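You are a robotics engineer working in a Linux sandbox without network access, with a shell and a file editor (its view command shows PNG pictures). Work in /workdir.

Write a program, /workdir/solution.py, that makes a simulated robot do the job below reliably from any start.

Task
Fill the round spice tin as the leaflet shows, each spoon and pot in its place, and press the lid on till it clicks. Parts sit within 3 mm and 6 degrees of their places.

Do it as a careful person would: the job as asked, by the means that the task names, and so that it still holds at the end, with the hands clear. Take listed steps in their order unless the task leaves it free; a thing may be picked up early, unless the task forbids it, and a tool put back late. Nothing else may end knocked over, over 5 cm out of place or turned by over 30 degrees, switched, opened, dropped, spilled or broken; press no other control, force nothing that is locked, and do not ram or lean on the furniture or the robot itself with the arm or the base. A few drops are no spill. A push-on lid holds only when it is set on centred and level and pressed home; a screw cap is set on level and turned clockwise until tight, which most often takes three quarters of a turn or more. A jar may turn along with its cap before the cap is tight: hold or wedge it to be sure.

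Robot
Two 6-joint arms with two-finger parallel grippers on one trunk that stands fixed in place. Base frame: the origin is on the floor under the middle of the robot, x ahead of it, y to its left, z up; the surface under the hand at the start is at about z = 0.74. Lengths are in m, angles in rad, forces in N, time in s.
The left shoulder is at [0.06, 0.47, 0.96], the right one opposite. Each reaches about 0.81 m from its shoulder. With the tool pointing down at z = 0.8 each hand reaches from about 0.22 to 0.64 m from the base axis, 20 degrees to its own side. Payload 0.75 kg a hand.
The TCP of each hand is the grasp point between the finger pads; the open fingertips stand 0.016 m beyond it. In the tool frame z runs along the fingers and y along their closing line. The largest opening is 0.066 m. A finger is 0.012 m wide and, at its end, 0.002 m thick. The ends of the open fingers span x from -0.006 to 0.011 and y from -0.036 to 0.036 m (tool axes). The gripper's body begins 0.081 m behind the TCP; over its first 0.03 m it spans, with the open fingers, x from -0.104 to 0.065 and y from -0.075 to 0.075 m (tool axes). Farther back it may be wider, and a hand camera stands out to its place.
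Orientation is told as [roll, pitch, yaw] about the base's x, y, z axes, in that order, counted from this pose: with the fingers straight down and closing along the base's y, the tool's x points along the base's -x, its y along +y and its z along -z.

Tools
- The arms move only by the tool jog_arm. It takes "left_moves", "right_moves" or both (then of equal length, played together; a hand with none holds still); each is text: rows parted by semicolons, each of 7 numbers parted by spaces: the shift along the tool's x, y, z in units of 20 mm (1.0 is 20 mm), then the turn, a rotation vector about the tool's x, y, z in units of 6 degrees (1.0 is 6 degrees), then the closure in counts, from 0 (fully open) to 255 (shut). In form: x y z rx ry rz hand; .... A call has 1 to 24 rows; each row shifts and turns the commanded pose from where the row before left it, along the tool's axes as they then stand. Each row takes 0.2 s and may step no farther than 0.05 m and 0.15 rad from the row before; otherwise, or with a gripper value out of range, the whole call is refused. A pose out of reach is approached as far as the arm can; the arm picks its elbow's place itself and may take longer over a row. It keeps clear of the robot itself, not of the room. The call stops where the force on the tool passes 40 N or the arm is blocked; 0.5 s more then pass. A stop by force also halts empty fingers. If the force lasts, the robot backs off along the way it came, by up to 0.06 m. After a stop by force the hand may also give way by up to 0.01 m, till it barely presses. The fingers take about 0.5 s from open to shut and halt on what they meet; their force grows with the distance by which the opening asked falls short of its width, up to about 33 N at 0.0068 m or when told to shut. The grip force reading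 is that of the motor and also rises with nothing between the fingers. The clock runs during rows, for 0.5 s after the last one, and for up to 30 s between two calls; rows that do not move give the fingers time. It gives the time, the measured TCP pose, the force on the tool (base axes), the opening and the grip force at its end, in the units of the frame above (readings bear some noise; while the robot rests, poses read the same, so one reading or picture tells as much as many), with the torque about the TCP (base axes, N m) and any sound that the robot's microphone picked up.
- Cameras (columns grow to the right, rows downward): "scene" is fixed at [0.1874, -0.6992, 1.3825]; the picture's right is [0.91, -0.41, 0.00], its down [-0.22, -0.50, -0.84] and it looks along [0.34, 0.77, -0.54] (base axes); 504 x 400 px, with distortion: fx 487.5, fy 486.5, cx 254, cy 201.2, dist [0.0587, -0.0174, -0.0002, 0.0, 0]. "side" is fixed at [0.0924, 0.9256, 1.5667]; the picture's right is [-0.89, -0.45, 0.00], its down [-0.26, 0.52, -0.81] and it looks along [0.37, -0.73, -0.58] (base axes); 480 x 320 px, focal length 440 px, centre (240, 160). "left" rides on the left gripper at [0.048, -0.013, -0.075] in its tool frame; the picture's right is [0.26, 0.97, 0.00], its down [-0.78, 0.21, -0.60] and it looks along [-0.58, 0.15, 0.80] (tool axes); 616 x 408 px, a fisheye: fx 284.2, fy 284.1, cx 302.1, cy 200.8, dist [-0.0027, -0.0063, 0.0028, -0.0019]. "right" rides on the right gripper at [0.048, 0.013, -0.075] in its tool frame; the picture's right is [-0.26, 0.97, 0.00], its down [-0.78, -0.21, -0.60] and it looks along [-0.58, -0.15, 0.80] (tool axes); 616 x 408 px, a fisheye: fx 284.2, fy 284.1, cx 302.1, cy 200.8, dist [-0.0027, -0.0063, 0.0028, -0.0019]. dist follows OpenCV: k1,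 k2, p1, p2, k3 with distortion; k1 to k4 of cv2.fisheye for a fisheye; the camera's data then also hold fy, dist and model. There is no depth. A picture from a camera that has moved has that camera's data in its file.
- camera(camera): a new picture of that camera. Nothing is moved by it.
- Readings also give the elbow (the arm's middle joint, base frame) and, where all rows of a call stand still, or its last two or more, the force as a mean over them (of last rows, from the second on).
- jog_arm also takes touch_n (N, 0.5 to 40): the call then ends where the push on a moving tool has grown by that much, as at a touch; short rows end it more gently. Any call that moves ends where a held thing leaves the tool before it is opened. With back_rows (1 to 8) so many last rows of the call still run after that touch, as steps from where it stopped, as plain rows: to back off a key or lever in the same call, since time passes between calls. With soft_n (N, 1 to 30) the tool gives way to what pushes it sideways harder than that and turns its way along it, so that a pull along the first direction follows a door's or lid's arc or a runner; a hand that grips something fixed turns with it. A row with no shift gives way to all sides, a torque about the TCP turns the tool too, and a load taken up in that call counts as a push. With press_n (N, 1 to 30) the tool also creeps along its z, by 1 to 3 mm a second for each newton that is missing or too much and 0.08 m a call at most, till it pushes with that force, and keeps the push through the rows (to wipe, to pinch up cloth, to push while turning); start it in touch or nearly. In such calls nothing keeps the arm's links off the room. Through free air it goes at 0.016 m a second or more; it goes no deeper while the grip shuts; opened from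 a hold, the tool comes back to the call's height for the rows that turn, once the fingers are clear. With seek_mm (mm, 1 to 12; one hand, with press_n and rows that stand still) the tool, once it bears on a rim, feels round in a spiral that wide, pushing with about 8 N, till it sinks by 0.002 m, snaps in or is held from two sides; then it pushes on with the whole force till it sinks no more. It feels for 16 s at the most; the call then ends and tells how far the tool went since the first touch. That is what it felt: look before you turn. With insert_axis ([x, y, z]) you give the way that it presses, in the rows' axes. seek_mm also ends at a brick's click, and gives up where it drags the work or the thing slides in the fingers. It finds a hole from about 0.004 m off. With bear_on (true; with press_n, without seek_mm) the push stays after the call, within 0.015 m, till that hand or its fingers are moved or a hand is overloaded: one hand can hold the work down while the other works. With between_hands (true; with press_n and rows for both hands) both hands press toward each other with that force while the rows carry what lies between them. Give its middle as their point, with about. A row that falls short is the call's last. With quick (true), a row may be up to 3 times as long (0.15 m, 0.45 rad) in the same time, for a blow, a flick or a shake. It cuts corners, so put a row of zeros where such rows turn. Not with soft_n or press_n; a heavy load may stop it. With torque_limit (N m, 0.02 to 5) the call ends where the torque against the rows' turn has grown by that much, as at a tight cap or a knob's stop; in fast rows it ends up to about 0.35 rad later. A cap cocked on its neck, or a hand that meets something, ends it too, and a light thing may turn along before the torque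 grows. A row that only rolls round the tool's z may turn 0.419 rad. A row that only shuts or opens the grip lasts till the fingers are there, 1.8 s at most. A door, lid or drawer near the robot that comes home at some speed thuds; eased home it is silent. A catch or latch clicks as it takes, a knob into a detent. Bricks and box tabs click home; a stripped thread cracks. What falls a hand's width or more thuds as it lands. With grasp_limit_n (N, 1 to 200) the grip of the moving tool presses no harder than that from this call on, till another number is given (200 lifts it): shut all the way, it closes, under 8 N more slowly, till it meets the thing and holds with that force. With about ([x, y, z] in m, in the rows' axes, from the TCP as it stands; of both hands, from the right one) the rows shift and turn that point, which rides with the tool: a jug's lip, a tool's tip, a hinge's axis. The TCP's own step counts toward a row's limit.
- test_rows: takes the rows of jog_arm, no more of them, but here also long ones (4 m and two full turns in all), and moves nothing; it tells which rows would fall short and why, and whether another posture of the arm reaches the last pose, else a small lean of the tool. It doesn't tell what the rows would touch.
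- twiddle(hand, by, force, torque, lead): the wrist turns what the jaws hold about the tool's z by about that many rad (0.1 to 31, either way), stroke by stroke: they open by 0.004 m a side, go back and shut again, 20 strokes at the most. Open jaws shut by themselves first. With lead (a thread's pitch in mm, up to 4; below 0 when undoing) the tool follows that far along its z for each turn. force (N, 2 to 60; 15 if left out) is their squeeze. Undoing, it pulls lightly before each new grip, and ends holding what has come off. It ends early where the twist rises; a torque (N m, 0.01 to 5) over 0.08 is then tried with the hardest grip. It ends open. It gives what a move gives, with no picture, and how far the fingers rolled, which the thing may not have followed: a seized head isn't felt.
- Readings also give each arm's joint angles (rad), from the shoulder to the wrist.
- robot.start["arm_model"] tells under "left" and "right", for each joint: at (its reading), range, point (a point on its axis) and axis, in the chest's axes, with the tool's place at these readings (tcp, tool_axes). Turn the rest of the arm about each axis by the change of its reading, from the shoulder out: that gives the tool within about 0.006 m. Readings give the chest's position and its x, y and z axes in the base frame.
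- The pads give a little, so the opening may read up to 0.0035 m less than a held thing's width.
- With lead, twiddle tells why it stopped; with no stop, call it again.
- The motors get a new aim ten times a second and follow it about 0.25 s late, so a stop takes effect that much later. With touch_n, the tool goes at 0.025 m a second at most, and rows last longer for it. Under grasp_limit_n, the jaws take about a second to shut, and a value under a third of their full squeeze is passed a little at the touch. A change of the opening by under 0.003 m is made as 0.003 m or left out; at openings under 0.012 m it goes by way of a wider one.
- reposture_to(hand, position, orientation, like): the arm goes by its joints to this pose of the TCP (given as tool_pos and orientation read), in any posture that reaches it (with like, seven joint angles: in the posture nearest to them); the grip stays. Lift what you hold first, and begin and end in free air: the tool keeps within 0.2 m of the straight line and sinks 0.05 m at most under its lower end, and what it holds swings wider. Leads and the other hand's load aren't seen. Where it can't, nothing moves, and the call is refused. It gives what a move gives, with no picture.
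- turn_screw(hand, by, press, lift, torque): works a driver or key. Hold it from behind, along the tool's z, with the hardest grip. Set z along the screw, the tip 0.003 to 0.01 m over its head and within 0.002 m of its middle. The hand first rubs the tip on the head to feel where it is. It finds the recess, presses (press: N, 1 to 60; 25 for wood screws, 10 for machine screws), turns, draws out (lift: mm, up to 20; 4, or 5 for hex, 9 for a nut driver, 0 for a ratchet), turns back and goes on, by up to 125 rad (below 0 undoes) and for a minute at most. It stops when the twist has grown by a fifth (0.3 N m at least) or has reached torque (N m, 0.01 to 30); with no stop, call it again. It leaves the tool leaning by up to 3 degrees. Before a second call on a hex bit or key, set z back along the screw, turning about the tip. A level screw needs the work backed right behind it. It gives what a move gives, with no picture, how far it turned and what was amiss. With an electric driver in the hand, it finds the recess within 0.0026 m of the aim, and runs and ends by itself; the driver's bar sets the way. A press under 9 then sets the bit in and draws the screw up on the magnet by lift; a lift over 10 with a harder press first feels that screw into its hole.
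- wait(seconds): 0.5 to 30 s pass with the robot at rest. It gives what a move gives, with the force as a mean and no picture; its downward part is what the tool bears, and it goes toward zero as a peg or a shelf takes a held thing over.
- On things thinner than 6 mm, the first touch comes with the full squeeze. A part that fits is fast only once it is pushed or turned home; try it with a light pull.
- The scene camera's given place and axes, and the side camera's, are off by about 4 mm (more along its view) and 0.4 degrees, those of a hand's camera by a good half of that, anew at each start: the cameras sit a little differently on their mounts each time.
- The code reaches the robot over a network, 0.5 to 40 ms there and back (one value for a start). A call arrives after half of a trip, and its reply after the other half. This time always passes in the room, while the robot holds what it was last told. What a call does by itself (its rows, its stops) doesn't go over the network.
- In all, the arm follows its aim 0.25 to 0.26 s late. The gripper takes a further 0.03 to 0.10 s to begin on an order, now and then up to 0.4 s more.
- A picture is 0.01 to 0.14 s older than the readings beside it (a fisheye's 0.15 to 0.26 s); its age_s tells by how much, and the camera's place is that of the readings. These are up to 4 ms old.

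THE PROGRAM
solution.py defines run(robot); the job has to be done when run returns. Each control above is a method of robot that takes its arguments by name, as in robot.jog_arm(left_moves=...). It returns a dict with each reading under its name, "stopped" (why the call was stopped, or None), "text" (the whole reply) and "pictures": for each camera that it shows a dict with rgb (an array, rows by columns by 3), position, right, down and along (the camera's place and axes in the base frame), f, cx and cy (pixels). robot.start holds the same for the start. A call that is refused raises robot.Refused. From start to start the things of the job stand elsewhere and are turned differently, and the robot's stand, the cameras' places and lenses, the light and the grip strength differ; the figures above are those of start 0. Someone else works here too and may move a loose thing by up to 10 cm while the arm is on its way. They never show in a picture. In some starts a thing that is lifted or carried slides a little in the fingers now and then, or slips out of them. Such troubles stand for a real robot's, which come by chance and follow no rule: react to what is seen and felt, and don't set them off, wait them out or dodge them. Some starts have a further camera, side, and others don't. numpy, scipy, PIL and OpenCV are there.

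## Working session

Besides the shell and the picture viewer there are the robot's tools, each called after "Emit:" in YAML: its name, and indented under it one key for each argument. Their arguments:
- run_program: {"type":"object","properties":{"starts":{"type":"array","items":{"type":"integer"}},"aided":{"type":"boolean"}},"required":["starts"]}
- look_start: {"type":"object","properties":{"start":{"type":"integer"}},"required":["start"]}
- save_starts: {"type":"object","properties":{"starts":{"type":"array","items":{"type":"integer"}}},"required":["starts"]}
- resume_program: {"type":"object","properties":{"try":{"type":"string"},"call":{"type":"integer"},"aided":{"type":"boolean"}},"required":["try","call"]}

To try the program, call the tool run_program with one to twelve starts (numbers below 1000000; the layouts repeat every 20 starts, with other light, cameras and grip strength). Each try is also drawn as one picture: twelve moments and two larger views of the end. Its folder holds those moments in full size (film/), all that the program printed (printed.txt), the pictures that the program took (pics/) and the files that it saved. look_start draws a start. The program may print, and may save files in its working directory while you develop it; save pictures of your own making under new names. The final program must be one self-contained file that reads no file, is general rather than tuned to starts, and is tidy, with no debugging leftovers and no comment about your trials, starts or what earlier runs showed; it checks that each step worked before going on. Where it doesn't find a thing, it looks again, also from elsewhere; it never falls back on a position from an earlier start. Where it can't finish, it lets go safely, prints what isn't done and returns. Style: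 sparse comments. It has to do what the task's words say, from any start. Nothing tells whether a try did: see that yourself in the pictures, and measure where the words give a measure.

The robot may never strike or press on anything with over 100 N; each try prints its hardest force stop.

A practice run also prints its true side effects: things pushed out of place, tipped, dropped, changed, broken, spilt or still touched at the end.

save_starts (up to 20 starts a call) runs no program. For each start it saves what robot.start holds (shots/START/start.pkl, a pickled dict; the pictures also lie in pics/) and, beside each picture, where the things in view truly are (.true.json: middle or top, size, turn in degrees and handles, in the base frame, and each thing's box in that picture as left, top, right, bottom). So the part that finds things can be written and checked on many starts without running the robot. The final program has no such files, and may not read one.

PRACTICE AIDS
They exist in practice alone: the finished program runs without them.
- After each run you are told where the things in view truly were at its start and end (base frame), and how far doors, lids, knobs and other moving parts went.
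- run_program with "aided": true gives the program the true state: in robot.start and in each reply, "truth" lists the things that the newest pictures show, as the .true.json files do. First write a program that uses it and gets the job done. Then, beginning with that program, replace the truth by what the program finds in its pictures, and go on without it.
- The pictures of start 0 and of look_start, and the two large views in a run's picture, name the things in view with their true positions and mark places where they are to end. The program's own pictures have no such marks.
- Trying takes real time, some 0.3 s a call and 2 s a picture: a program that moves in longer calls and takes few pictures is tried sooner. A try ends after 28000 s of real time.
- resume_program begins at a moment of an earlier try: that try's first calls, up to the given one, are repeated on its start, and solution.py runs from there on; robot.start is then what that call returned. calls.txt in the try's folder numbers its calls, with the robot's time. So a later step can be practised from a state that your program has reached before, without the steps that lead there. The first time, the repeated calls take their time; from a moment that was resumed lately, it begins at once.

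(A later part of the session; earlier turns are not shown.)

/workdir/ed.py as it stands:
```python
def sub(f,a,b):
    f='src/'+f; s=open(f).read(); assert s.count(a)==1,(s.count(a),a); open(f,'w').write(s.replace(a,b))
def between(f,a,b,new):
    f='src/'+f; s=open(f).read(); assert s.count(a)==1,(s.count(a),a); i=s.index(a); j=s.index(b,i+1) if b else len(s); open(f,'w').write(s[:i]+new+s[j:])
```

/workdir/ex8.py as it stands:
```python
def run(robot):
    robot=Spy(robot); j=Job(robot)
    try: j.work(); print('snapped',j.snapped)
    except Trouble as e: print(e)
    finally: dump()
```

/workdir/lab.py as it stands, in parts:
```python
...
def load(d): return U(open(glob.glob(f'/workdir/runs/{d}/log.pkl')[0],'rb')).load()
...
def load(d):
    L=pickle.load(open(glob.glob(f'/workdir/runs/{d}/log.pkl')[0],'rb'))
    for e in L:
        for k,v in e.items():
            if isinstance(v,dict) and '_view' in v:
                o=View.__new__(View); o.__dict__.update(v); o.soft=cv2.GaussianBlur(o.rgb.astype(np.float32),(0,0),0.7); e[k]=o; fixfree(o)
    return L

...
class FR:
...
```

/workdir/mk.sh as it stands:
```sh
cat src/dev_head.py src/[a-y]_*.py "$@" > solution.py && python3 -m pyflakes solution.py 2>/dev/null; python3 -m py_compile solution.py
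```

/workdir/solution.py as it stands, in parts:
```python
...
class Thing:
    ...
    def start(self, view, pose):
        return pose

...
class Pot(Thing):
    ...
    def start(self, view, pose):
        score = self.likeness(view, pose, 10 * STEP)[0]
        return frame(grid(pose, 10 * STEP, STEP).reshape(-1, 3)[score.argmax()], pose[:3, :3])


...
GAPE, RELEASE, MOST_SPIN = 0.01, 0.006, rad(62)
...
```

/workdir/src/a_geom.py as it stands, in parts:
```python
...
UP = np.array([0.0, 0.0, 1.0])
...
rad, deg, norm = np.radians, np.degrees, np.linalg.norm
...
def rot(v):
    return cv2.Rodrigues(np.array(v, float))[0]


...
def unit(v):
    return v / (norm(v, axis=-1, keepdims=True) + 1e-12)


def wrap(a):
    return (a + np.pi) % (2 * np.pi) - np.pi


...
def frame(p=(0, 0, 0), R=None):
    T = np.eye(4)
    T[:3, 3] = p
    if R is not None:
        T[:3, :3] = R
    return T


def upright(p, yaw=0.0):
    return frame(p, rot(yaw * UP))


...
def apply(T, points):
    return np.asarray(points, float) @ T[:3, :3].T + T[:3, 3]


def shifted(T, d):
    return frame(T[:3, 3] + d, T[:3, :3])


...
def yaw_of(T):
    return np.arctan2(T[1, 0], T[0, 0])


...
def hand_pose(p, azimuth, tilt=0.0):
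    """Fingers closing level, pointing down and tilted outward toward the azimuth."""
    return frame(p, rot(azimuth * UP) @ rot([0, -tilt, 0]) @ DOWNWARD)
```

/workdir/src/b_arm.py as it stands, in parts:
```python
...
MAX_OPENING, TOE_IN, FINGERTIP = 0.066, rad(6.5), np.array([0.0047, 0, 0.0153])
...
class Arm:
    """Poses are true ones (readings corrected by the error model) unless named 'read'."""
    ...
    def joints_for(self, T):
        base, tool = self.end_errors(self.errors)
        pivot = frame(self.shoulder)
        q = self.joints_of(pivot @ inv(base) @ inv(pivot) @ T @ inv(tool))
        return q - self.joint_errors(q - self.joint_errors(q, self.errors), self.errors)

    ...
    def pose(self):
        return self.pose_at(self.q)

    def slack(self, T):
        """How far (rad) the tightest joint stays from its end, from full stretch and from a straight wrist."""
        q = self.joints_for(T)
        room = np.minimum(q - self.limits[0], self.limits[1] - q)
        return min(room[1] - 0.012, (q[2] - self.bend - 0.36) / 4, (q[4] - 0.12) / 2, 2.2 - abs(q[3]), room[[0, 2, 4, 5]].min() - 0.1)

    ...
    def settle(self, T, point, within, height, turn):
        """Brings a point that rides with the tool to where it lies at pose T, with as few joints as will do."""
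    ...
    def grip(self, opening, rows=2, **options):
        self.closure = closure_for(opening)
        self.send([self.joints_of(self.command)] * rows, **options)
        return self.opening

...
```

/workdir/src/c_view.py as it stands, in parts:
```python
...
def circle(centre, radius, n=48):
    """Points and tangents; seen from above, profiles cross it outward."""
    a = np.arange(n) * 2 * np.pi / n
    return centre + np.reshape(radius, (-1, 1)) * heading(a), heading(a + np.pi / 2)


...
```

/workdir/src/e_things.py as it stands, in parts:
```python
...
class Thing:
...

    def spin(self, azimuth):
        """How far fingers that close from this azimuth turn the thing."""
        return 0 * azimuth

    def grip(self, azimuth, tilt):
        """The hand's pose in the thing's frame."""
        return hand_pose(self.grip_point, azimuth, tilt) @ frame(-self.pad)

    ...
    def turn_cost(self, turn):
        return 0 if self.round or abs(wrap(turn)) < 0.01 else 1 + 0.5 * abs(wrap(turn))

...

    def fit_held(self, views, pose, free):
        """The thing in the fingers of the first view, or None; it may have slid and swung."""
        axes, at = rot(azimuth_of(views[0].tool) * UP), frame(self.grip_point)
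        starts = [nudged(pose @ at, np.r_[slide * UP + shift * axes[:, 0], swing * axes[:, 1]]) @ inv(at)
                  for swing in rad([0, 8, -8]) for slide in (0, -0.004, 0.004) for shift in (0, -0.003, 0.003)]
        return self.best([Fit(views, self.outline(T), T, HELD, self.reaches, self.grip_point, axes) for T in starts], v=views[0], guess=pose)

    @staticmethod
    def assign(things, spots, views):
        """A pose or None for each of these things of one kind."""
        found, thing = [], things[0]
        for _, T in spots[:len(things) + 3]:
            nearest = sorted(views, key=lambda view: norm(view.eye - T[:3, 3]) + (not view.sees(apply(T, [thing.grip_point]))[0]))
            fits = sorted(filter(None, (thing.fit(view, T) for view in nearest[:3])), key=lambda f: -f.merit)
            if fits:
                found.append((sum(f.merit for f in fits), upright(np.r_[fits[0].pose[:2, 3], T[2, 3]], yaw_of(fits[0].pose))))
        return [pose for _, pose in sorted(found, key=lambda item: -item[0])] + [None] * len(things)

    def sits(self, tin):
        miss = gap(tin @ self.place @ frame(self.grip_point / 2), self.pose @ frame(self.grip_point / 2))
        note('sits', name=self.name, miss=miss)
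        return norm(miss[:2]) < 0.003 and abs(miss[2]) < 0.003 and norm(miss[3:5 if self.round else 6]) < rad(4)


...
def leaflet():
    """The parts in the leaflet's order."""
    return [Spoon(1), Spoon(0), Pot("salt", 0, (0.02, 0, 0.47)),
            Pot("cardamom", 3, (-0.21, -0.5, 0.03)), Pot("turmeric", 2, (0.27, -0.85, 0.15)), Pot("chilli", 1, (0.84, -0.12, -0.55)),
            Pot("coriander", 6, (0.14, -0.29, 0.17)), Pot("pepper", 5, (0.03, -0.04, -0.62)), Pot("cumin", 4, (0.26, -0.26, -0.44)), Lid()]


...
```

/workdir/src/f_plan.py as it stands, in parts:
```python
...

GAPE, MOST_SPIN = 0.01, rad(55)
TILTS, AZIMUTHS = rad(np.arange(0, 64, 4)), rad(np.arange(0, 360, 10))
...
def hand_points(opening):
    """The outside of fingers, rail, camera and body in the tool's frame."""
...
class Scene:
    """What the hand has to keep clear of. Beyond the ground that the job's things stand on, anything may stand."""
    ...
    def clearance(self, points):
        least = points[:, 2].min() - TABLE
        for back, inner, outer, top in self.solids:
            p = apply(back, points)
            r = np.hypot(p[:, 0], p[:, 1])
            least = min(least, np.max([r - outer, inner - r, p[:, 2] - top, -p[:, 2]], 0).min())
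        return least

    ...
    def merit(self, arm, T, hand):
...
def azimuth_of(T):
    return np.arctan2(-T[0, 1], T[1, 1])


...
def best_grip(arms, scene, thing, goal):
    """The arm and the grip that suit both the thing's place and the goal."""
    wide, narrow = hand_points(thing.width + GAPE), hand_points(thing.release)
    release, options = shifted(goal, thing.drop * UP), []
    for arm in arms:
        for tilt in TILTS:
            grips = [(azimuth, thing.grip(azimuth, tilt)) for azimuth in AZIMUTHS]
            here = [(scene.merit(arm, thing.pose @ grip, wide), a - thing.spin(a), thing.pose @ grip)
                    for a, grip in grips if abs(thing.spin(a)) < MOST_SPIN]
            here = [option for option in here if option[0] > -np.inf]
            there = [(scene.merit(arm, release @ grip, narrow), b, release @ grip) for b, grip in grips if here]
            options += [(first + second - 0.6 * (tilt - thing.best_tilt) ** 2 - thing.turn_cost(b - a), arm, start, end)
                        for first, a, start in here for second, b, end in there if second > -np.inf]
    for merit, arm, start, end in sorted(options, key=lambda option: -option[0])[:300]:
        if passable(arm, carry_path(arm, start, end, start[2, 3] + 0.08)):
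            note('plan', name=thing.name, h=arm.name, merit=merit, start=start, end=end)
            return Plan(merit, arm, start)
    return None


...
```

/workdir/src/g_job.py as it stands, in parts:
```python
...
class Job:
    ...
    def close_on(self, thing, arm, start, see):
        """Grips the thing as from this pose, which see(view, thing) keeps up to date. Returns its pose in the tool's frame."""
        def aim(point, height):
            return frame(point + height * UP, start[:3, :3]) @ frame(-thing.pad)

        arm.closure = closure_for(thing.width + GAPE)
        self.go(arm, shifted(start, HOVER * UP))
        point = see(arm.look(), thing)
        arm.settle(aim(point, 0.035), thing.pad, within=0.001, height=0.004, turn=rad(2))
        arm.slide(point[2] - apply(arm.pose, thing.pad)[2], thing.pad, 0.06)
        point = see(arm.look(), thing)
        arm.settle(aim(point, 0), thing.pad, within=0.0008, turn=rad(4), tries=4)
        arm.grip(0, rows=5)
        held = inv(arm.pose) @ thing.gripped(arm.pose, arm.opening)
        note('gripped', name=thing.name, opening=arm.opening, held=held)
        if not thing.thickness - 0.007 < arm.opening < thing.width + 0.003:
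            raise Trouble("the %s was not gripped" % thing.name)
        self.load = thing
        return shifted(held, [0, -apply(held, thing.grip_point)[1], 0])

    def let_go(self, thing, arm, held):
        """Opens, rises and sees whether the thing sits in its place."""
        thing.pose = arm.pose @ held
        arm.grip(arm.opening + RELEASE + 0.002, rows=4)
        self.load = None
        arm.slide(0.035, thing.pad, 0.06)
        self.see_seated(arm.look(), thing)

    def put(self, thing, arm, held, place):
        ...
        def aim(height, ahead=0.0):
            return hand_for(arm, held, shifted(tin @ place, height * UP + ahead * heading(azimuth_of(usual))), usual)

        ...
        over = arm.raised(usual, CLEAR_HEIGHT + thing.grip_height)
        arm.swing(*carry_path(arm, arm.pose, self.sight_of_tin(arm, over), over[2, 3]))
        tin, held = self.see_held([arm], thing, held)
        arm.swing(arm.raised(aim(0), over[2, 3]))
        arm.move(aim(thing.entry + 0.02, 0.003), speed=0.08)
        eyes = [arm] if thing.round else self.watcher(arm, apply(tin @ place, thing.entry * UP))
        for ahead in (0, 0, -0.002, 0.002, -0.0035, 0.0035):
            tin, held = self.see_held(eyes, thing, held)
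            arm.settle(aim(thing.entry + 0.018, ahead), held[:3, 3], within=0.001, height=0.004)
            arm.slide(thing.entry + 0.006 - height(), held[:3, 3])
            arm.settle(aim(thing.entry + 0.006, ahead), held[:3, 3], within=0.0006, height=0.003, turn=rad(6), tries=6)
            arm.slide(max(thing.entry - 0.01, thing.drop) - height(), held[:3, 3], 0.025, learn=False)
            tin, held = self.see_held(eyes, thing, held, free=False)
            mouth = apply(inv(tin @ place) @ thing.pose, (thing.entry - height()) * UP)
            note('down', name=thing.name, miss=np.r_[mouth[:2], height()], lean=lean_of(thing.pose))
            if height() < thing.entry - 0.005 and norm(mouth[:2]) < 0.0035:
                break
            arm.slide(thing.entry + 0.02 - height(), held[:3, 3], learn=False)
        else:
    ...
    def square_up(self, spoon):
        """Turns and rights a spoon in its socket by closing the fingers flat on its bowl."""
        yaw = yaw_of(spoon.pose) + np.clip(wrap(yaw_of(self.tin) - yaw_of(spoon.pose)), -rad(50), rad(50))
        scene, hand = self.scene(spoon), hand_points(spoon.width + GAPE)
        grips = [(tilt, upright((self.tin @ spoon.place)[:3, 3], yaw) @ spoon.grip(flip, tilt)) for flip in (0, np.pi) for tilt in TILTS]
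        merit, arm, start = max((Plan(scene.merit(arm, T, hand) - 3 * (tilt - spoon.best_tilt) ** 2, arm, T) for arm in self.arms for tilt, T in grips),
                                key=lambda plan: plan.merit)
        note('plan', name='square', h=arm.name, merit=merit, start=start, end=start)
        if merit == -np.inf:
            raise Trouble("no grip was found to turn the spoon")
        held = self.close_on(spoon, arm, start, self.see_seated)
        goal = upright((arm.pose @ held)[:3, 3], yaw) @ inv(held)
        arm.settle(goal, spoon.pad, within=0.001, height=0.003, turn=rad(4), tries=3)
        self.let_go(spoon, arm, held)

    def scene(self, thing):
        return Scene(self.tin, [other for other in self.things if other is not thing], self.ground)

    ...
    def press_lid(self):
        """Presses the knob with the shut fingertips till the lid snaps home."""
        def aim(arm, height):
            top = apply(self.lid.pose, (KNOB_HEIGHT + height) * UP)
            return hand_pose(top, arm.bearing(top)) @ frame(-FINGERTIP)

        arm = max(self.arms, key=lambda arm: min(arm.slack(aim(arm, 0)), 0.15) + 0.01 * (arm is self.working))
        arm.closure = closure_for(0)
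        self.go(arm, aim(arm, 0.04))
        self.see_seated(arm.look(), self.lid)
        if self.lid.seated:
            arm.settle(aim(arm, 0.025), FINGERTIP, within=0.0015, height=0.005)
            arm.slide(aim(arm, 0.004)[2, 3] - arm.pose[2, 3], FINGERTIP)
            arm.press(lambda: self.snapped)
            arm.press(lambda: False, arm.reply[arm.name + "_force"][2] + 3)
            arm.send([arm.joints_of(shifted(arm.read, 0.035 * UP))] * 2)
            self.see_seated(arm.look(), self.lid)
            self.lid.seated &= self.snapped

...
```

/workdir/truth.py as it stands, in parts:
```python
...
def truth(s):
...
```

View /workdir/start0/pics/000_scene.png

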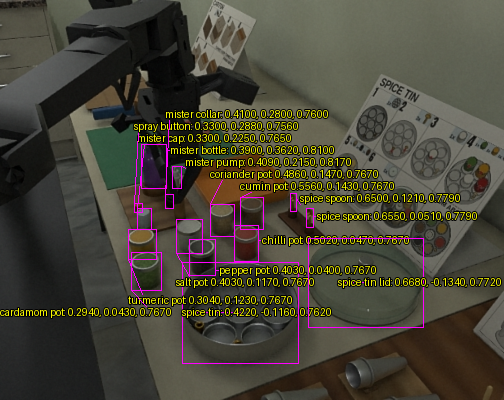

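```bash
cd /workdir && cat > /tmp/e1.py <<'E'
from ed import *
sub('g_job.py',"arm.settle(aim(point, 0), thing.pad, within=0.0008, turn=rad(4), tries=4)","arm.settle(aim(point, 0), thing.pad, within=0.001, height=0.003, turn=rad(4))")
sub('g_job.py',"arm.grip(arm.opening + RELEASE + 0.002, rows=4)","arm.grip(thing.release, rows=4)")
sub('g_job.py',"held[:3, 3], within=0.001, height=0.004)","held[:3, 3], within=0.001, height=0.004, turn=rad(3))")
sub('g_job.py',"within=0.0006, height=0.003, turn=rad(6), tries=6)","within=0.0006, height=0.003, turn=rad(6))")
sub('g_job.py',"within=0.001, height=0.003, turn=rad(4), tries=3)","within=0.001, height=0.003, turn=rad(4))")
sub('g_job.py',"FINGERTIP, within=0.0015, height=0.005)","FINGERTIP, within=0.0015, height=0.005, turn=rad(3))")
E
python3 /tmp/e1.py && sh mk.sh ex8.py; cat lab.py truth.py; cat > an50.py <<'E'
from lab import *
from truth import truth
for s in range(20):
    tr={}
    for t in truth(s): tr.setdefault(t['name'],[]).append(t)
    f=lambda t:'%.3f,%.3f,%4.0f'%(*t['centre'][:2],t['yaw'])
    print('%2d'%s,'tin',f(tr['spice tin'][0]),'sp',' | '.join(f(t) for t in sorted(tr['spice spoon'],key=lambda t:t['centre'][1])),'cum',f(tr['cumin pot'][0])[:11],'chi',f(tr['chilli pot'][0])[:11],'lid',f(tr['spice tin lid'][0])[:12])
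E
python3 an50.py
```

```text
import pickle, glob, sys, os, numpy as np, cv2
from show import *
np.set_printoptions(precision=2,suppress=True,linewidth=170)
for f in sorted(glob.glob('/workdir/src/[a-z]_*.py')): exec(compile(open(f).read(),f,'exec'))
class U(pickle.Unpickler):
    def find_class(s,m,n):
        if not m.startswith(('numpy','builtins','collections','copyreg')) and n in globals(): return globals()[n]
        return super().find_class(m,n)
def load(d): return U(open(glob.glob(f'/workdir/runs/{d}/log.pkl')[0],'rb')).load()
def gam(im,g=0.7): return (255*(im/255.)**g).astype(np.uint8)
def load(d):
    L=pickle.load(open(glob.glob(f'/workdir/runs/{d}/log.pkl')[0],'rb'))
    for e in L:
        for k,v in e.items():
            if isinstance(v,dict) and '_view' in v:
                o=View.__new__(View); o.__dict__.update(v); o.soft=cv2.GaussianBlur(o.rgb.astype(np.float32),(0,0),0.7); e[k]=o; fixfree(o)
    return L

def fixfree(o):
    if o.free is None or o.free.ndim==2:
        f=np.zeros(o.rgb.shape[:2],np.uint8); f[4:-4,4:-4]=1; f&=cv2.circle(np.zeros_like(f),tuple(int(c) for c in o.centre),300,1,-1)
        o.free=np.dstack([f]+[o.beside_finger(s) for s in (1,-1)])
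def note(*a,**k): pass
class FR:
    def __init__(s,st): s.start=st
def big(v,c=None,r=None,s=3,g=0.7):
    H,W=v.rgb.shape[:2]
    if c is None: x0,y0,x1,y1=0,0,W,H
    else:
        rx,ry=(r,r) if np.isscalar(r) else r
        x0=int(np.clip(c[0]-rx,0,W-2*rx)); y0=int(np.clip(c[1]-ry,0,H-2*ry)); x1,y1=x0+2*rx,y0+2*ry
    im=cv2.resize(gam(v.rgb[y0:y1,x0:x1],g),None,fx=s,fy=s,interpolation=cv2.INTER_CUBIC)
    def dots(px,col=(255,0,0),rr=1):
        for p in np.reshape(px,(-1,2)):
            if np.abs(p).max()<1e4: cv2.circle(im,tuple(int(round(t*16)) for t in (p-[x0,y0]+.5)*s-.5),int(rr*16),col,-1,cv2.LINE_AA,4)
    return im,dots

def recal(d):
    """redo the calibration of a logged run; its views get poses in the true frame"""
    from truth import truth
    L=load(d); s=int(d.split('start')[1])%20; st=L[0]['r']; arms={h:Arm(FR(st),h) for h in('left','right')}
    tin=[e for e in L if e['tag']=='calib'][0]['tin']; S=[]
    for e in L:
        if e['tag']=='cal':
            a=arms[e['h']]; a.mount=e['v'].mount; f=find_tin(e['v'],tin[:3,3],.16)
            if f: f.pose=turned_like(f.pose,tin); S.append((a,e['v'],f))
    tin,m=fit_errors(list(arms.values()),S,tin); tr={}
    for t in truth(s): tr.setdefault(t['name'],[]).append(t)
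    t=tr['spice tin'][0]; T0=upright([*t['centre'][:2],TABLE],rad(t['yaw']))
    for e in L:
        if 'v' in e and 'h' in e: e['v'].tool=T0@inv(tin)@arms[e['h']].pose_at(e['v'].q)
    return L,tr,T0,m
def D9():
    D=pickle.load(open('/workdir/D9.pkl','rb')); out={}
    for s,(V,tr,T0) in D.items():
        W=[]
        for k,h,d in V:
            o=View.__new__(View); o.__dict__.update(d); fixfree(o); W.append((k,h,o))
        out[s]=(W,tr,T0)
    return out
import json
def truth(s):
    th={}
    for cam in ['scene','right','left','side']:
        try: L=json.load(open(f'/workdir/shots/{s}/pics/000_{cam}.true.json'))['things']
        except FileNotFoundError: continue
        for t in L:
            th[(t['name'],tuple(t.get('centre',[0])))]=t
    return list(th.values())
 0 tin 0.422,-0.116, -85 sp 0.655,0.051, -86 | 0.650,0.121, -86 cum 0.556,0.143 chi 0.502,0.047 lid 0.668,-0.134
 1 tin 0.382,-0.122, -84 sp 0.686,0.065, -87 | 0.683,0.135, -87 cum 0.561,0.144 chi 0.508,0.047 lid 0.621,-0.108
 2 tin 0.398,-0.123, -90 sp 0.655,0.081, -81 | 0.644,0.150, -81 cum 0.564,0.149 chi 0.499,0.033 lid 0.630,-0.128
 3 tin 0.411,-0.119, -78 sp 0.666,0.055, -86 | 0.661,0.125, -86 cum 0.558,0.143 chi 0.534,0.048 lid 0.649,-0.115
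 4 tin 0.410,-0.118, -99 sp 0.658,0.059, -94 | 0.663,0.129, -94 cum 0.559,0.152 chi 0.486,0.053 lid 0.655,-0.113
 5 tin 0.391,-0.125, -93 sp 0.680,0.071, -95 | 0.685,0.141, -95 cum 0.555,0.141 chi 0.524,0.029 lid 0.649,-0.136
 6 tin 0.404,-0.112, -98 sp 0.658,0.068,-106 | 0.677,0.136,-106 cum 0.561,0.116 chi 0.486,0.053 lid 0.641,-0.120
 7 tin 0.403,-0.106, -94 sp 0.668,0.068, -78 | 0.653,0.136, -78 cum 0.558,0.146 chi 0.510,0.046 lid 0.642,-0.107
 8 tin 0.394,-0.115, -90 sp 0.675,0.064, -65 | 0.646,0.127, -65 cum 0.558,0.138 chi 0.534,0.046 lid 0.628,-0.133
 9 tin 0.418,-0.108, -86 sp 0.695,0.058, -75 | 0.677,0.126, -75 cum 0.560,0.103 chi 0.478,0.048 lid 0.648,-0.113
10 tin 0.402,-0.118, -81 sp 0.659,0.056, -92 | 0.660,0.126, -92 cum 0.558,0.128 chi 0.488,0.045 lid 0.637,-0.131
11 tin 0.388,-0.110, -97 sp 0.642,0.072, -88 | 0.640,0.142, -88 cum 0.555,0.137 chi 0.483,0.050 lid 0.642,-0.104
12 tin 0.388,-0.125, -82 sp 0.668,0.053, -82 | 0.658,0.123, -82 cum 0.563,0.146 chi 0.482,0.030 lid 0.645,-0.109
13 tin 0.398,-0.106, -87 sp 0.651,0.052, -77 | 0.635,0.120, -77 cum 0.558,0.101 chi 0.482,0.049 lid 0.639,-0.115
14 tin 0.386,-0.137, -92 sp 0.657,0.079, -79 | 0.644,0.148, -79 cum 0.562,0.139 chi 0.497,0.055 lid 0.642,-0.106
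15 tin 0.401,-0.104, -89 sp 0.659,0.057,-100 | 0.672,0.125,-100 cum 0.558,0.046 chi 0.475,0.051 lid 0.665,-0.120
16 tin 0.414,-0.117, -95 sp 0.687,0.052, -76 | 0.670,0.120, -76 cum 0.565,0.138 chi 0.486,0.053 lid 0.657,-0.114
17 tin 0.380,-0.112, -98 sp 0.657,0.038, -99 | 0.667,0.107, -99 cum 0.557,0.130 chi 0.489,0.045 lid 0.632,-0.113
18 tin 0.404,-0.118,-100 sp 0.654,0.054,-107 | 0.674,0.121,-107 cum 0.552,0.137 chi 0.502,0.039 lid 0.647,-0.110
19 tin 0.429,-0.121, -89 sp 0.637,0.082,-106 | 0.656,0.149,-106 cum 0.559,0.141 chi 0.473,0.039 lid 0.649,-0.115
```

```bash
cd /workdir && cat > an51.py <<'E'
from lab import *
from truth import truth
for s in map(int,sys.argv[1:]):
    st=pickle.load(open(f'shots/{s}/start.pkl','rb')); arms=[Arm(FR(st),h) for h in('left','right')]
    tr={}
    for t in truth(s): tr.setdefault(t['name'],[]).append(t)
    P=lambda t:upright([*t['centre'][:2],t['foot_top_z'][0]],rad(t['yaw']))
    tin=P(tr['spice tin'][0])
    th=leaflet(); sp=sorted(tr.get('spice spoon',[]),key=lambda t:t['centre'][1])
    for t in th: t.pose=P(sp.pop() if t.name=='spoon' else tr['spice tin lid' if t.name=='lid' else t.name][0])
    ground=np.vstack([circle(tin[:3,3],.1,16)[0]]+[circle(t.pose[:3,3],t.solids[0][2]+.005,16)[0] for t in th])
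    th[0].pose=tin@th[0].place; t=th[1]
    print('layout',s,'(slack*1000/clearance mm) rows tilt, cols spin')
    sc=Scene(tin,[o for o in th if o is not t],ground); wide=hand_points(.03); a=arms[0]
    for tilt in (36,44,48,52,56,60,64,68,72):
        print('%2d'%tilt,' '.join('%4.0f/%3.0f'%(1e3*min(a.slack(T),a.slack(shifted(T,.035*UP))),1e3*sc.clearance(apply(T,wide))) for az in range(-10,91,10) for T in [t.pose@t.grip(rad(az),rad(tilt))]))
E
python3 an51.py 9 16 18 1
```

```text
layout 9 (slack*1000/clearance mm) rows tilt, cols spin
36 -7635/ 42 -6207/ 42 -4954/ 42 -3915/ 41 -3120/ 30 -2594/ 29 -2354/ 29 -2405/ 27 -2747/ 25 -3369/ 25 -4253/ 25
44 -6779/ 43 -5123/ 43 -3684/ 43 -2503/ 40 -1617/ 26 -1054/ 18 -829/ 19 -950/ 22 -1413/ 21 -2205/ 17 -3300/ 22
48 -6443/ 43 -4685/ 43 -3160/ 43 -1915/ 40 -988/ 22 -407/ 18 -206/ 18 -342/ 16 -861/ 15 -1729/ 15 -2921/ 17
52 -6165/ 41 -4310/ 39 -2706/ 38 -1401/ 38 -436/ 21 -154/ 12 -101/ 11 -145/ 11 -380/  9 -1320/  8 -2602/ 16
56 -5935/ 42 -3992/ 34 -2316/ 34 -957/ 33 -242/ 20  -72/  9  -45/  7  -73/  9 -242/  8 -971/  7 -2335/ 12
60 -5756/ 40 -3733/ 28 -1991/ 28 -582/ 28 -124/ 20  -39/  3  -18/  3  -43/  2 -137/  0 -684/  0 -2121/ 12
64 -5627/ 34 -3534/ 27 -1734/ 23 -281/ 23  -95/ 21  -25/  2  -37/ -4  -31/ -0 -112/ -2 -459/ -3 -1963/ 12
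68 -5551/ 28 -3395/ 27 -1544/ 17 -302/ 17  -86/ 13  -23/  3 -662/ -3  -31/  1 -106/ -1 -302/ -2 -1860/ 10
72 -5526/ 22 -3319/ 22 -1424/ 15 -281/ 13  -90/ 13  -37/  4 -802/ -2  -39/  2 -112/  1 -323/ -1 -1813/  1
layout 16 (slack*1000/clearance mm) rows tilt, cols spin
36 -7427/ 42 -6001/ 42 -4748/ 39 -3706/ 30 -2908/ 30 -2376/ 31 -2128/ 31 -2170/ 26 -2502/ 27 -3114/ 33 -3987/ 31
44 -6583/ 43 -4929/ 43 -3489/ 35 -2305/ 27 -1415/ 25 -844/ 24 -610/ 23 -720/ 22 -1172/ 22 -1950/ 30 -3033/ 30
48 -6254/ 43 -4497/ 43 -2971/ 34 -1723/ 20 -790/ 19 -206/ 18 -207/ 18 -207/ 15 -621/ 18 -1476/ 28 -2654/ 28
52 -5981/ 39 -4128/ 39 -2523/ 33 -1215/ 20 -243/ 13 -103/ 17  -64/ 16  -93/ 13 -224/ 16 -1068/ 28 -2334/ 26
56 -5756/ 34 -3815/ 34 -2137/ 33 -774/ 14 -151/ 12  -46/ 10  -20/  9  -43/  8 -141/ 10 -719/ 28 -2066/ 24
60 -5581/ 28 -3560/ 28 -1817/ 28 -404/ 14  -95/  3  -19/  5    2/  6  -20/  2  -97/ 10 -432/ 26 -1853/ 21
64 -5457/ 26 -3365/ 23 -1563/ 25 -282/ 14  -73/  3   -8/  5  -47/  6  -11/  3  -81/ 10 -281/ 18 -1694/ 20
68 -5383/ 26 -3230/ 20 -1377/ 24 -250/ 13  -67/  4   -7/  6 -785/  8  -12/  4  -79/ 10 -303/ 16 -1591/ 20
72 -5362/ 22 -3156/ 19 -1260/ 22 -225/  4  -73/  3  -69/  2 -847/  2  -22/  1  -88/  1 -325/ 16 -1544/ 17
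layout 18 (slack*1000/clearance mm) rows tilt, cols spin
36 -9926/ 42 -8317/ 42 -6742/ 42 -5247/ 42 -3879/ 35 -2678/ 30 -1683/ 29 -921/ 27 -418/ 26 -188/ 25 -237/ 25
44 -9929/ 42 -8031/ 43 -6181/ 42 -4436/ 37 -2850/ 34 -1471/ 19 -340/ 17  -40/ 16   22/ 14   34/ 12   28/ 12
48 -9986/ 41 -7955/ 43 -5981/ 42 -4122/ 35 -2437/ 33 -976/ 19 -119/ 10   20/ 10   53/ 11   63/ 10   56/  6
52 -10070/ 41 -7917/ 39 -5827/ 38 -3863/ 34 -2086/ 32 -549/ 17  -47/  8   52/  7   76/  9   62/  8   77/  6
56 -10174/ 40 -7908/ 36 -5712/ 34 -3651/ 33 -1790/ 31 -242/ 17  -15/  4   72/  3   57/  2   -1/  1   59/  0
60 -10296/ 40 -7928/ 37 -5636/ 28 -3488/ 27 -1550/ 27 -209/ 17    0/  1   82/ -4   35/  1  -55/ -1   45/ -4
64 -10436/ 34 -7978/ 34 -5600/ 23 -3374/ 23 -1368/ 22 -162/ 17    4/ -3   82/ -6   38/ -6 -804/ -7   53/ -8
68 -10593/ 28 -8056/ 28 -5604/ 21 -3310/ 17 -1245/ 16 -153/ 13   -0/ -3   75/-13 -164/ -9 -846/-11  -41/-13
72 -10767/ 22 -8163/ 22 -5647/ 21 -3296/ 12 -1181/ 12 -159/ 12  -12/ -2   61/-13 -357/ -8 -861/-10 -226/-12
layout 1 (slack*1000/clearance mm) rows tilt, cols spin
36 -8638/ 42 -7081/ 42 -5644/ 42 -4371/ 42 -3300/ 31 -2465/ 30 -1891/ 29 -1594/ 30 -1585/ 27 -1863/ 25 -2420/ 31
44 -8112/ 43 -6292/ 43 -4623/ 43 -3157/ 41 -1938/ 27 -1003/ 23 -380/ 24 -190/ 23 -190/ 22 -524/ 22 -1238/ 24
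48 -7927/ 43 -5987/ 43 -4213/ 43 -2660/ 40 -1373/ 24 -392/ 19 -109/ 18  -53/ 17  -65/ 15 -206/ 15 -755/ 24
52 -7787/ 43 -5737/ 39 -3866/ 39 -2230/ 38 -880/ 21 -161/ 13  -32/ 14    2/ 16   -9/ 14  -75/ 13 -339/ 19
56 -7685/ 43 -5533/ 34 -3572/ 34 -1862/ 34 -455/ 20  -79/ 12    3/ 11   31/  9   20/  8  -36/  8 -242/ 19
60 -7622/ 40 -5377/ 29 -3336/ 28 -1558/ 28 -261/ 20  -48/  4   22/  3   -7/  4   34/  3  -18/  4 -151/ 19
64 -7596/ 34 -5270/ 29 -3156/ 23 -1318/ 23 -203/ 20  -35/  4   28/  2  -43/  5   29/  3  -12/  4 -129/ 18
68 -7609/ 28 -5212/ 28 -3035/ 20 -1144/ 20 -174/ 13  -34/  5   26/  3 -759/  6   33/  4  -16/  5 -126/ 10
72 -7660/ 22 -5203/ 22 -2972/ 19 -1038/ 19 -172/ 11  -42/  4  -60/  3 -852/  2 -181/  1  -27/  1 -135/  7
```

```bash
cd /workdir && cat show.py | head -30; ls shots/9/pics runs | tail -40; python3 - <<'E'
import cv2,numpy as np,glob
ims=[]
for s in (1,5,9,16):
    im=cv2.imread(f'/workdir/shots/{s}/pics/000_left.png')
    ims.append((255*(im/255.)**0.7).astype(np.uint8))
cv2.imwrite('/workdir/v/a.png',np.vstack([np.hstack(ims[:2]),np.hstack(ims[2:])]))
E
```

```text
import cv2, numpy as np
def mont(ims,out,cols=2,s=1.0):
    ims=[cv2.resize(np.ascontiguousarray(i),None,fx=s,fy=s,interpolation=cv2.INTER_CUBIC) if s!=1 else i for i in ims]
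    h=max(i.shape[0] for i in ims); w=max(i.shape[1] for i in ims)
    ims=[np.pad(i,((0,h-i.shape[0]),(0,w-i.shape[1]),(0,0))) for i in ims]
    while len(ims)%cols: ims.append(np.zeros_like(ims[0]))
    cv2.imwrite(out,np.vstack([np.hstack(ims[i:i+cols]) for i in range(0,len(ims),cols)])[...,::-1])

def plot(series,size=(520,330),title='',lines=True,xr=None,yr=None):
    import numpy as np, cv2
    im=np.full((size[1],size[0],3),255,np.uint8)
    X=np.concatenate([np.ravel(s[0]) for s in series]); Y=np.concatenate([np.ravel(s[1]) for s in series])
    x0,x1=xr or (X.min(),X.max()); y0,y1=yr or (Y.min(),Y.max())
    f=lambda x,y:(int(40+(x-x0)/(x1-x0+1e-12)*(size[0]-50)),int(size[1]-20-(y-y0)/(y1-y0+1e-12)*(size[1]-40)))
    for t in np.linspace(0,1,5):
        x=x0+t*(x1-x0); y=y0+t*(y1-y0)
        cv2.line(im,f(x,y0),f(x,y1),(225,)*3); cv2.line(im,f(x0,y),f(x1,y),(225,)*3)
        cv2.putText(im,'%.3g'%x,(f(x,y0)[0]-12,size[1]-5),0,.35,(0,0,0)); cv2.putText(im,'%.3g'%y,(0,f(x0,y)[1]+3),0,.35,(0,0,0))
    cols=[(220,0,0),(0,0,220),(0,150,0),(200,120,0),(150,0,150),(0,150,150)]
    for i,s in enumerate(series):
        P=[f(x,y) for x,y in zip(s[0],s[1])]; c=cols[i%6]
        for p in P: cv2.circle(im,p,2,c,-1)
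        if (s[2] if len(s)>2 else lines):
            for a,b in zip(P,P[1:]): cv2.line(im,a,b,c,1,cv2.LINE_AA)
    cv2.putText(im,title,(45,13),0,.45,(0,0,0)); return im
008_start3
009_start0
009_start5
009_start9
010_start0
011_start0
012_start0
012_start3
013_start0
013_start3
014_start0
014_start3
015_start0
015_start3
016_start0
016_start3
017_start0
017_start3
018_start0
019_start0
020_start0
020_start3
021_start0
021_start1
021_start2
021_start3

shots/9/pics:
000_left.json
000_left.png
000_left.true.json
000_right.json
000_right.png
000_right.true.json
000_scene.json
000_scene.png
000_scene.true.json
000_side.json
000_side.png
000_side.true.json
```

View /workdir/v/a.png

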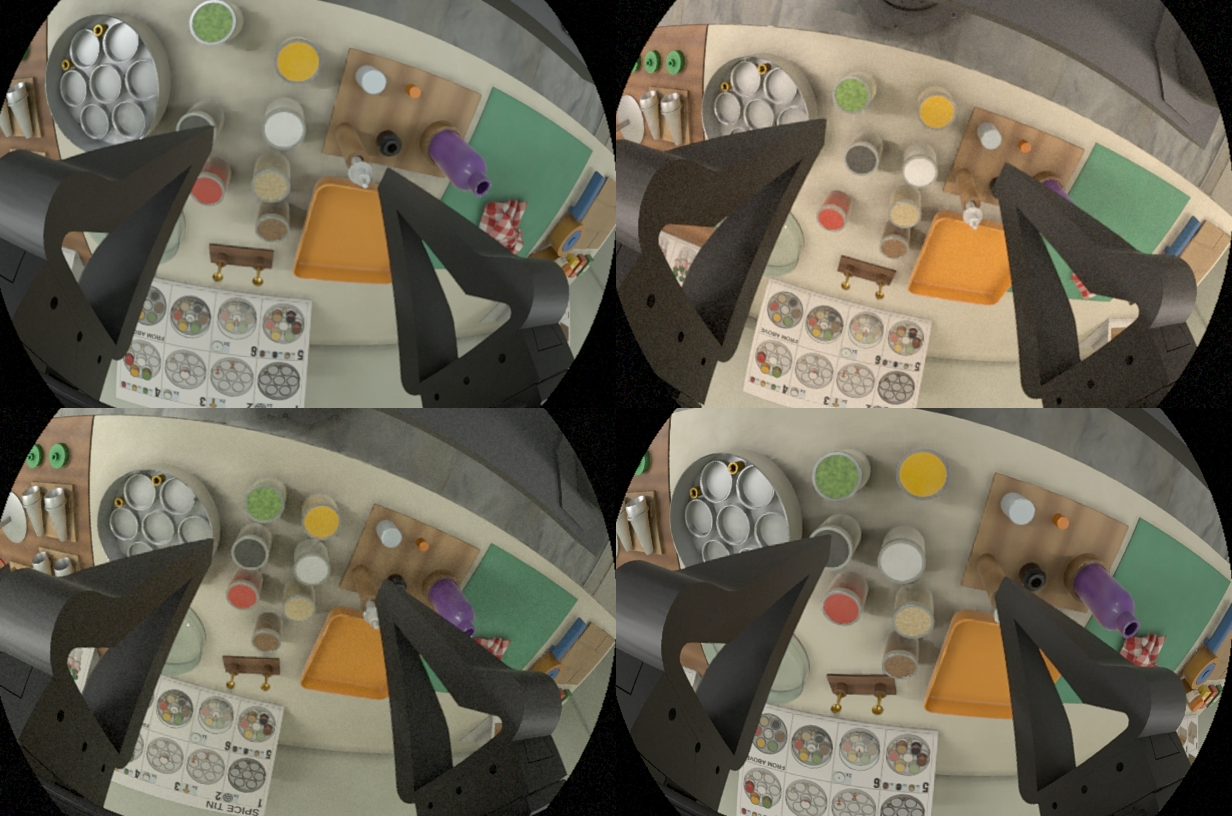

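```bash
cd /workdir && cat > /tmp/e2.py <<'E'
from ed import *
sub('e_things.py','''    def spin(self, azimuth):
        """How far fingers that close from this azimuth turn the thing."""
        return 0 * azimuth
''','''    def spin(self, azimuth):
        """How far fingers that close from this azimuth turn the thing."""
        return 0

    def grip_cost(self, azimuth, tilt):
        return 0.6 * (tilt - self.best_tilt) ** 2
''')
sub('e_things.py','''    def spin(self, azimuth):
        return wrap(2 * azimuth) / 2

    def grip(self, azimuth, tilt):
        return hand_pose(self.grip_point, azimuth, tilt) @ frame(R=rot([np.sign(np.cos(azimuth)) * TOE_IN, 0, 0])) @ frame(-self.pad)
''','''    @staticmethod
    def by_edges(azimuth):
        return abs(np.cos(azimuth)) < np.cos(rad(55))

    def spin(self, azimuth):
        return 0 if self.by_edges(azimuth) else wrap(2 * azimuth) / 2

    def grip_cost(self, azimuth, tilt):
        return super().grip_cost(azimuth, tilt) + self.by_edges(azimuth) * (1.5 + 4 * np.cos(azimuth) ** 2)

    def grip(self, azimuth, tilt):
        roll = 0 if self.by_edges(azimuth) else np.sign(np.cos(azimuth)) * TOE_IN
        return hand_pose(self.grip_point, azimuth, tilt) @ frame(R=rot([roll, 0, 0])) @ frame(-self.pad)
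''')
sub('f_plan.py','GAPE, MOST_SPIN = 0.01, rad(55)','GAPE = 0.01')
sub('f_plan.py','''            here = [(scene.merit(arm, thing.pose @ grip, wide), a - thing.spin(a), thing.pose @ grip)
                    for a, grip in grips if abs(thing.spin(a)) < MOST_SPIN]
''','''            here = [(scene.merit(arm, thing.pose @ grip, wide) - thing.grip_cost(a, tilt), a - thing.spin(a), thing.pose @ grip) for a, grip in grips]
''')
sub('f_plan.py','(first + second - 0.6 * (tilt - thing.best_tilt) ** 2 - thing.turn_cost(b - a)','(first + second - thing.turn_cost(b - a)')
E
python3 /tmp/e2.py; cat > an52.py <<'E'
from lab import *
from truth import truth
note=lambda *a,**k:LAST.update(k)
import lab; LAST={}; lab.note=note
for s in map(int,sys.argv[1:]):
    st=pickle.load(open(f'shots/{s}/start.pkl','rb')); arms=[Arm(FR(st),h) for h in('left','right')]
    tr={}
    for t in truth(s): tr.setdefault(t['name'],[]).append(t)
    P=lambda t:upright([*t['centre'][:2],t['foot_top_z'][0]],rad(t['yaw']))
    tin=P(tr['spice tin'][0]); out=[]
    th=leaflet(); sp=sorted(tr.get('spice spoon',[]),key=lambda t:t['centre'][1])
    for t in th: t.pose=P(sp.pop() if t.name=='spoon' else tr['spice tin lid' if t.name=='lid' else t.name][0])
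    ground=np.vstack([circle(tin[:3,3],.1,16)[0]]+[circle(t.pose[:3,3],t.solids[0][2]+.005,16)[0] for t in th])
    d=unit((th[0].pose-th[1].pose)[:3,3])
    for t,dr in ((th[0],0),(th[1],0),(th[1],.03)):
        t.pose=shifted(t.pose,dr*d)
        sc=Scene(tin,[o for o in th if o is not t],ground); goal=tin@t.place; r=best_grip(arms,sc,t,goal)
        if r is None: out.append('NONE %.2f,%.2f'%tuple(t.pose[:2,3])+' '*16)
        else:
            a,A,B=r.arm,r.start,LAST['end']; fl=lambda T:(a.joints_for(T)[2]-a.bend)*100
            out.append('%5.1f t%2.0f f%.0f,%.0f s%3.0f e%3.0f c%2.0f'%(r.merit,deg(np.arccos(-A[2,2])),fl(A),fl(B),deg(wrap(azimuth_of(A)-yaw_of(t.pose))),deg(wrap(azimuth_of(B)-yaw_of(tin))),sc.clearance(apply(A,hand_points(.03)))*1e3))
        if t is th[0]: t.pose=goal
    print('%2d'%s,' | '.join(out),flush=True)
E
(python3 an52.py 0 1 2 3 4 5 6 7 8 9 > /tmp/o1 &  python3 an52.py 10 11 12 13 14 15 16 17 18 19 > /tmp/o2; wait); cat /tmp/o1 /tmp/o2
```

```text
 0  -7.7 t56 f81,64 s 25 e 15 c19 |  -5.0 t52 f65,103 s 45 e -5 c 9 |  -5.4 t44 f64,92 s 45 e -5 c13
 1  -6.0 t60 f89,63 s 44 e -6 c20 |  -9.3 t60 f58,73 s 44 e-36 c 3 |  -6.6 t52 f60,114 s 45 e -5 c 8
 2  -7.2 t56 f110,61 s 35 e  5 c13 |  -5.0 t44 f65,96 s 45 e -5 c12 |  -5.1 t44 f82,96 s 45 e -5 c13
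 3  -7.8 t60 f92,64 s 34 e  4 c15 |  -6.1 t52 f57,106 s 45 e -5 c10 |  -6.3 t48 f66,101 s 45 e -5 c 9
 4  -7.4 t52 f84,65 s 45 e 15 c10 |  -4.9 t52 f59,98 s 45 e -5 c10 |  -5.4 t48 f64,94 s 45 e -5 c 9
 5  -7.5 t56 f76,62 s 45 e  5 c31 |  -7.9 t56 f63,95 s 70 e 70 c10 |  -6.5 t52 f55,106 s 45 e -5 c17
 6  -8.0 t56 f62,64 s 45 e  5 c34 |  -6.9 t48 f55,74 s 90 e 90 c 8 |  -7.3 t52 f50,105 s 45 e -5 c23
 7  -6.5 t56 f94,72 s 25 e  5 c18 |  -5.0 t52 f66,111 s 45 e -5 c 9 |  -5.2 t44 f69,102 s 45 e -5 c13
 8  -6.6 t56 f100,70 s 15 e  5 c14 |  -5.7 t52 f57,112 s 35 e -5 c 9 |  -5.4 t44 f64,102 s 45 e -5 c12
 9  -7.2 t52 f81,56 s 35 e  5 c29 | NONE 0.69,0.06                 |  -6.6 t52 f55,109 s 35 e -5 c15
10  -6.9 t56 f93,63 s 45 e  5 c19 |  -6.8 t48 f48,105 s 45 e -5 c 9 |  -6.2 t48 f65,105 s 45 e -5 c 9
11  -6.7 t60 f116,60 s 44 e -6 c11 |  -5.0 t44 f67,104 s 45 e -5 c13 |  -5.1 t44 f82,104 s 45 e -5 c14
12  -7.0 t56 f82,64 s 25 e  5 c17 |  -6.2 t52 f56,110 s 45 e -5 c 9 |  -6.4 t44 f57,99 s 45 e -5 c13
13  -5.6 t56 f102,61 s 25 e -5 c13 |  -5.7 t48 f62,112 s 45 e -5 c 7 |  -5.4 t44 f75,107 s 45 e -5 c14
14  -7.9 t56 f111,66 s 35 e 15 c14 |  -5.3 t44 f63,91 s 45 e -5 c12 |  -5.3 t44 f81,91 s 45 e -5 c14
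15  -5.8 t60 f79,65 s 44 e -6 c28 |  -7.0 t60 f64,91 s 44 e-26 c19 |  -6.1 t52 f59,116 s 45 e -5 c26
16  -7.4 t52 f73,63 s 25 e 15 c18 | NONE 0.69,0.05                 |  -6.0 t52 f63,101 s 45 e -5 c 7
17  -6.2 t60 f78,62 s 44 e -6 c20 |  -7.5 t52 f55,114 s 70 e 70 c10 |  -7.6 t48 f55,97 s 80 e 80 c 8
18  -8.9 t60 f63,80 s 44 e 14 c26 |  -6.6 t52 f67,97 s 80 e 80 c 8 |  -7.0 t48 f62,76 s 90 e 90 c 8
19  -9.1 t56 f84,58 s 45 e 15 c19 |  -5.5 t48 f65,91 s 45 e -5 c 9 |  -5.8 t52 f76,96 s 45 e -5 c16
```

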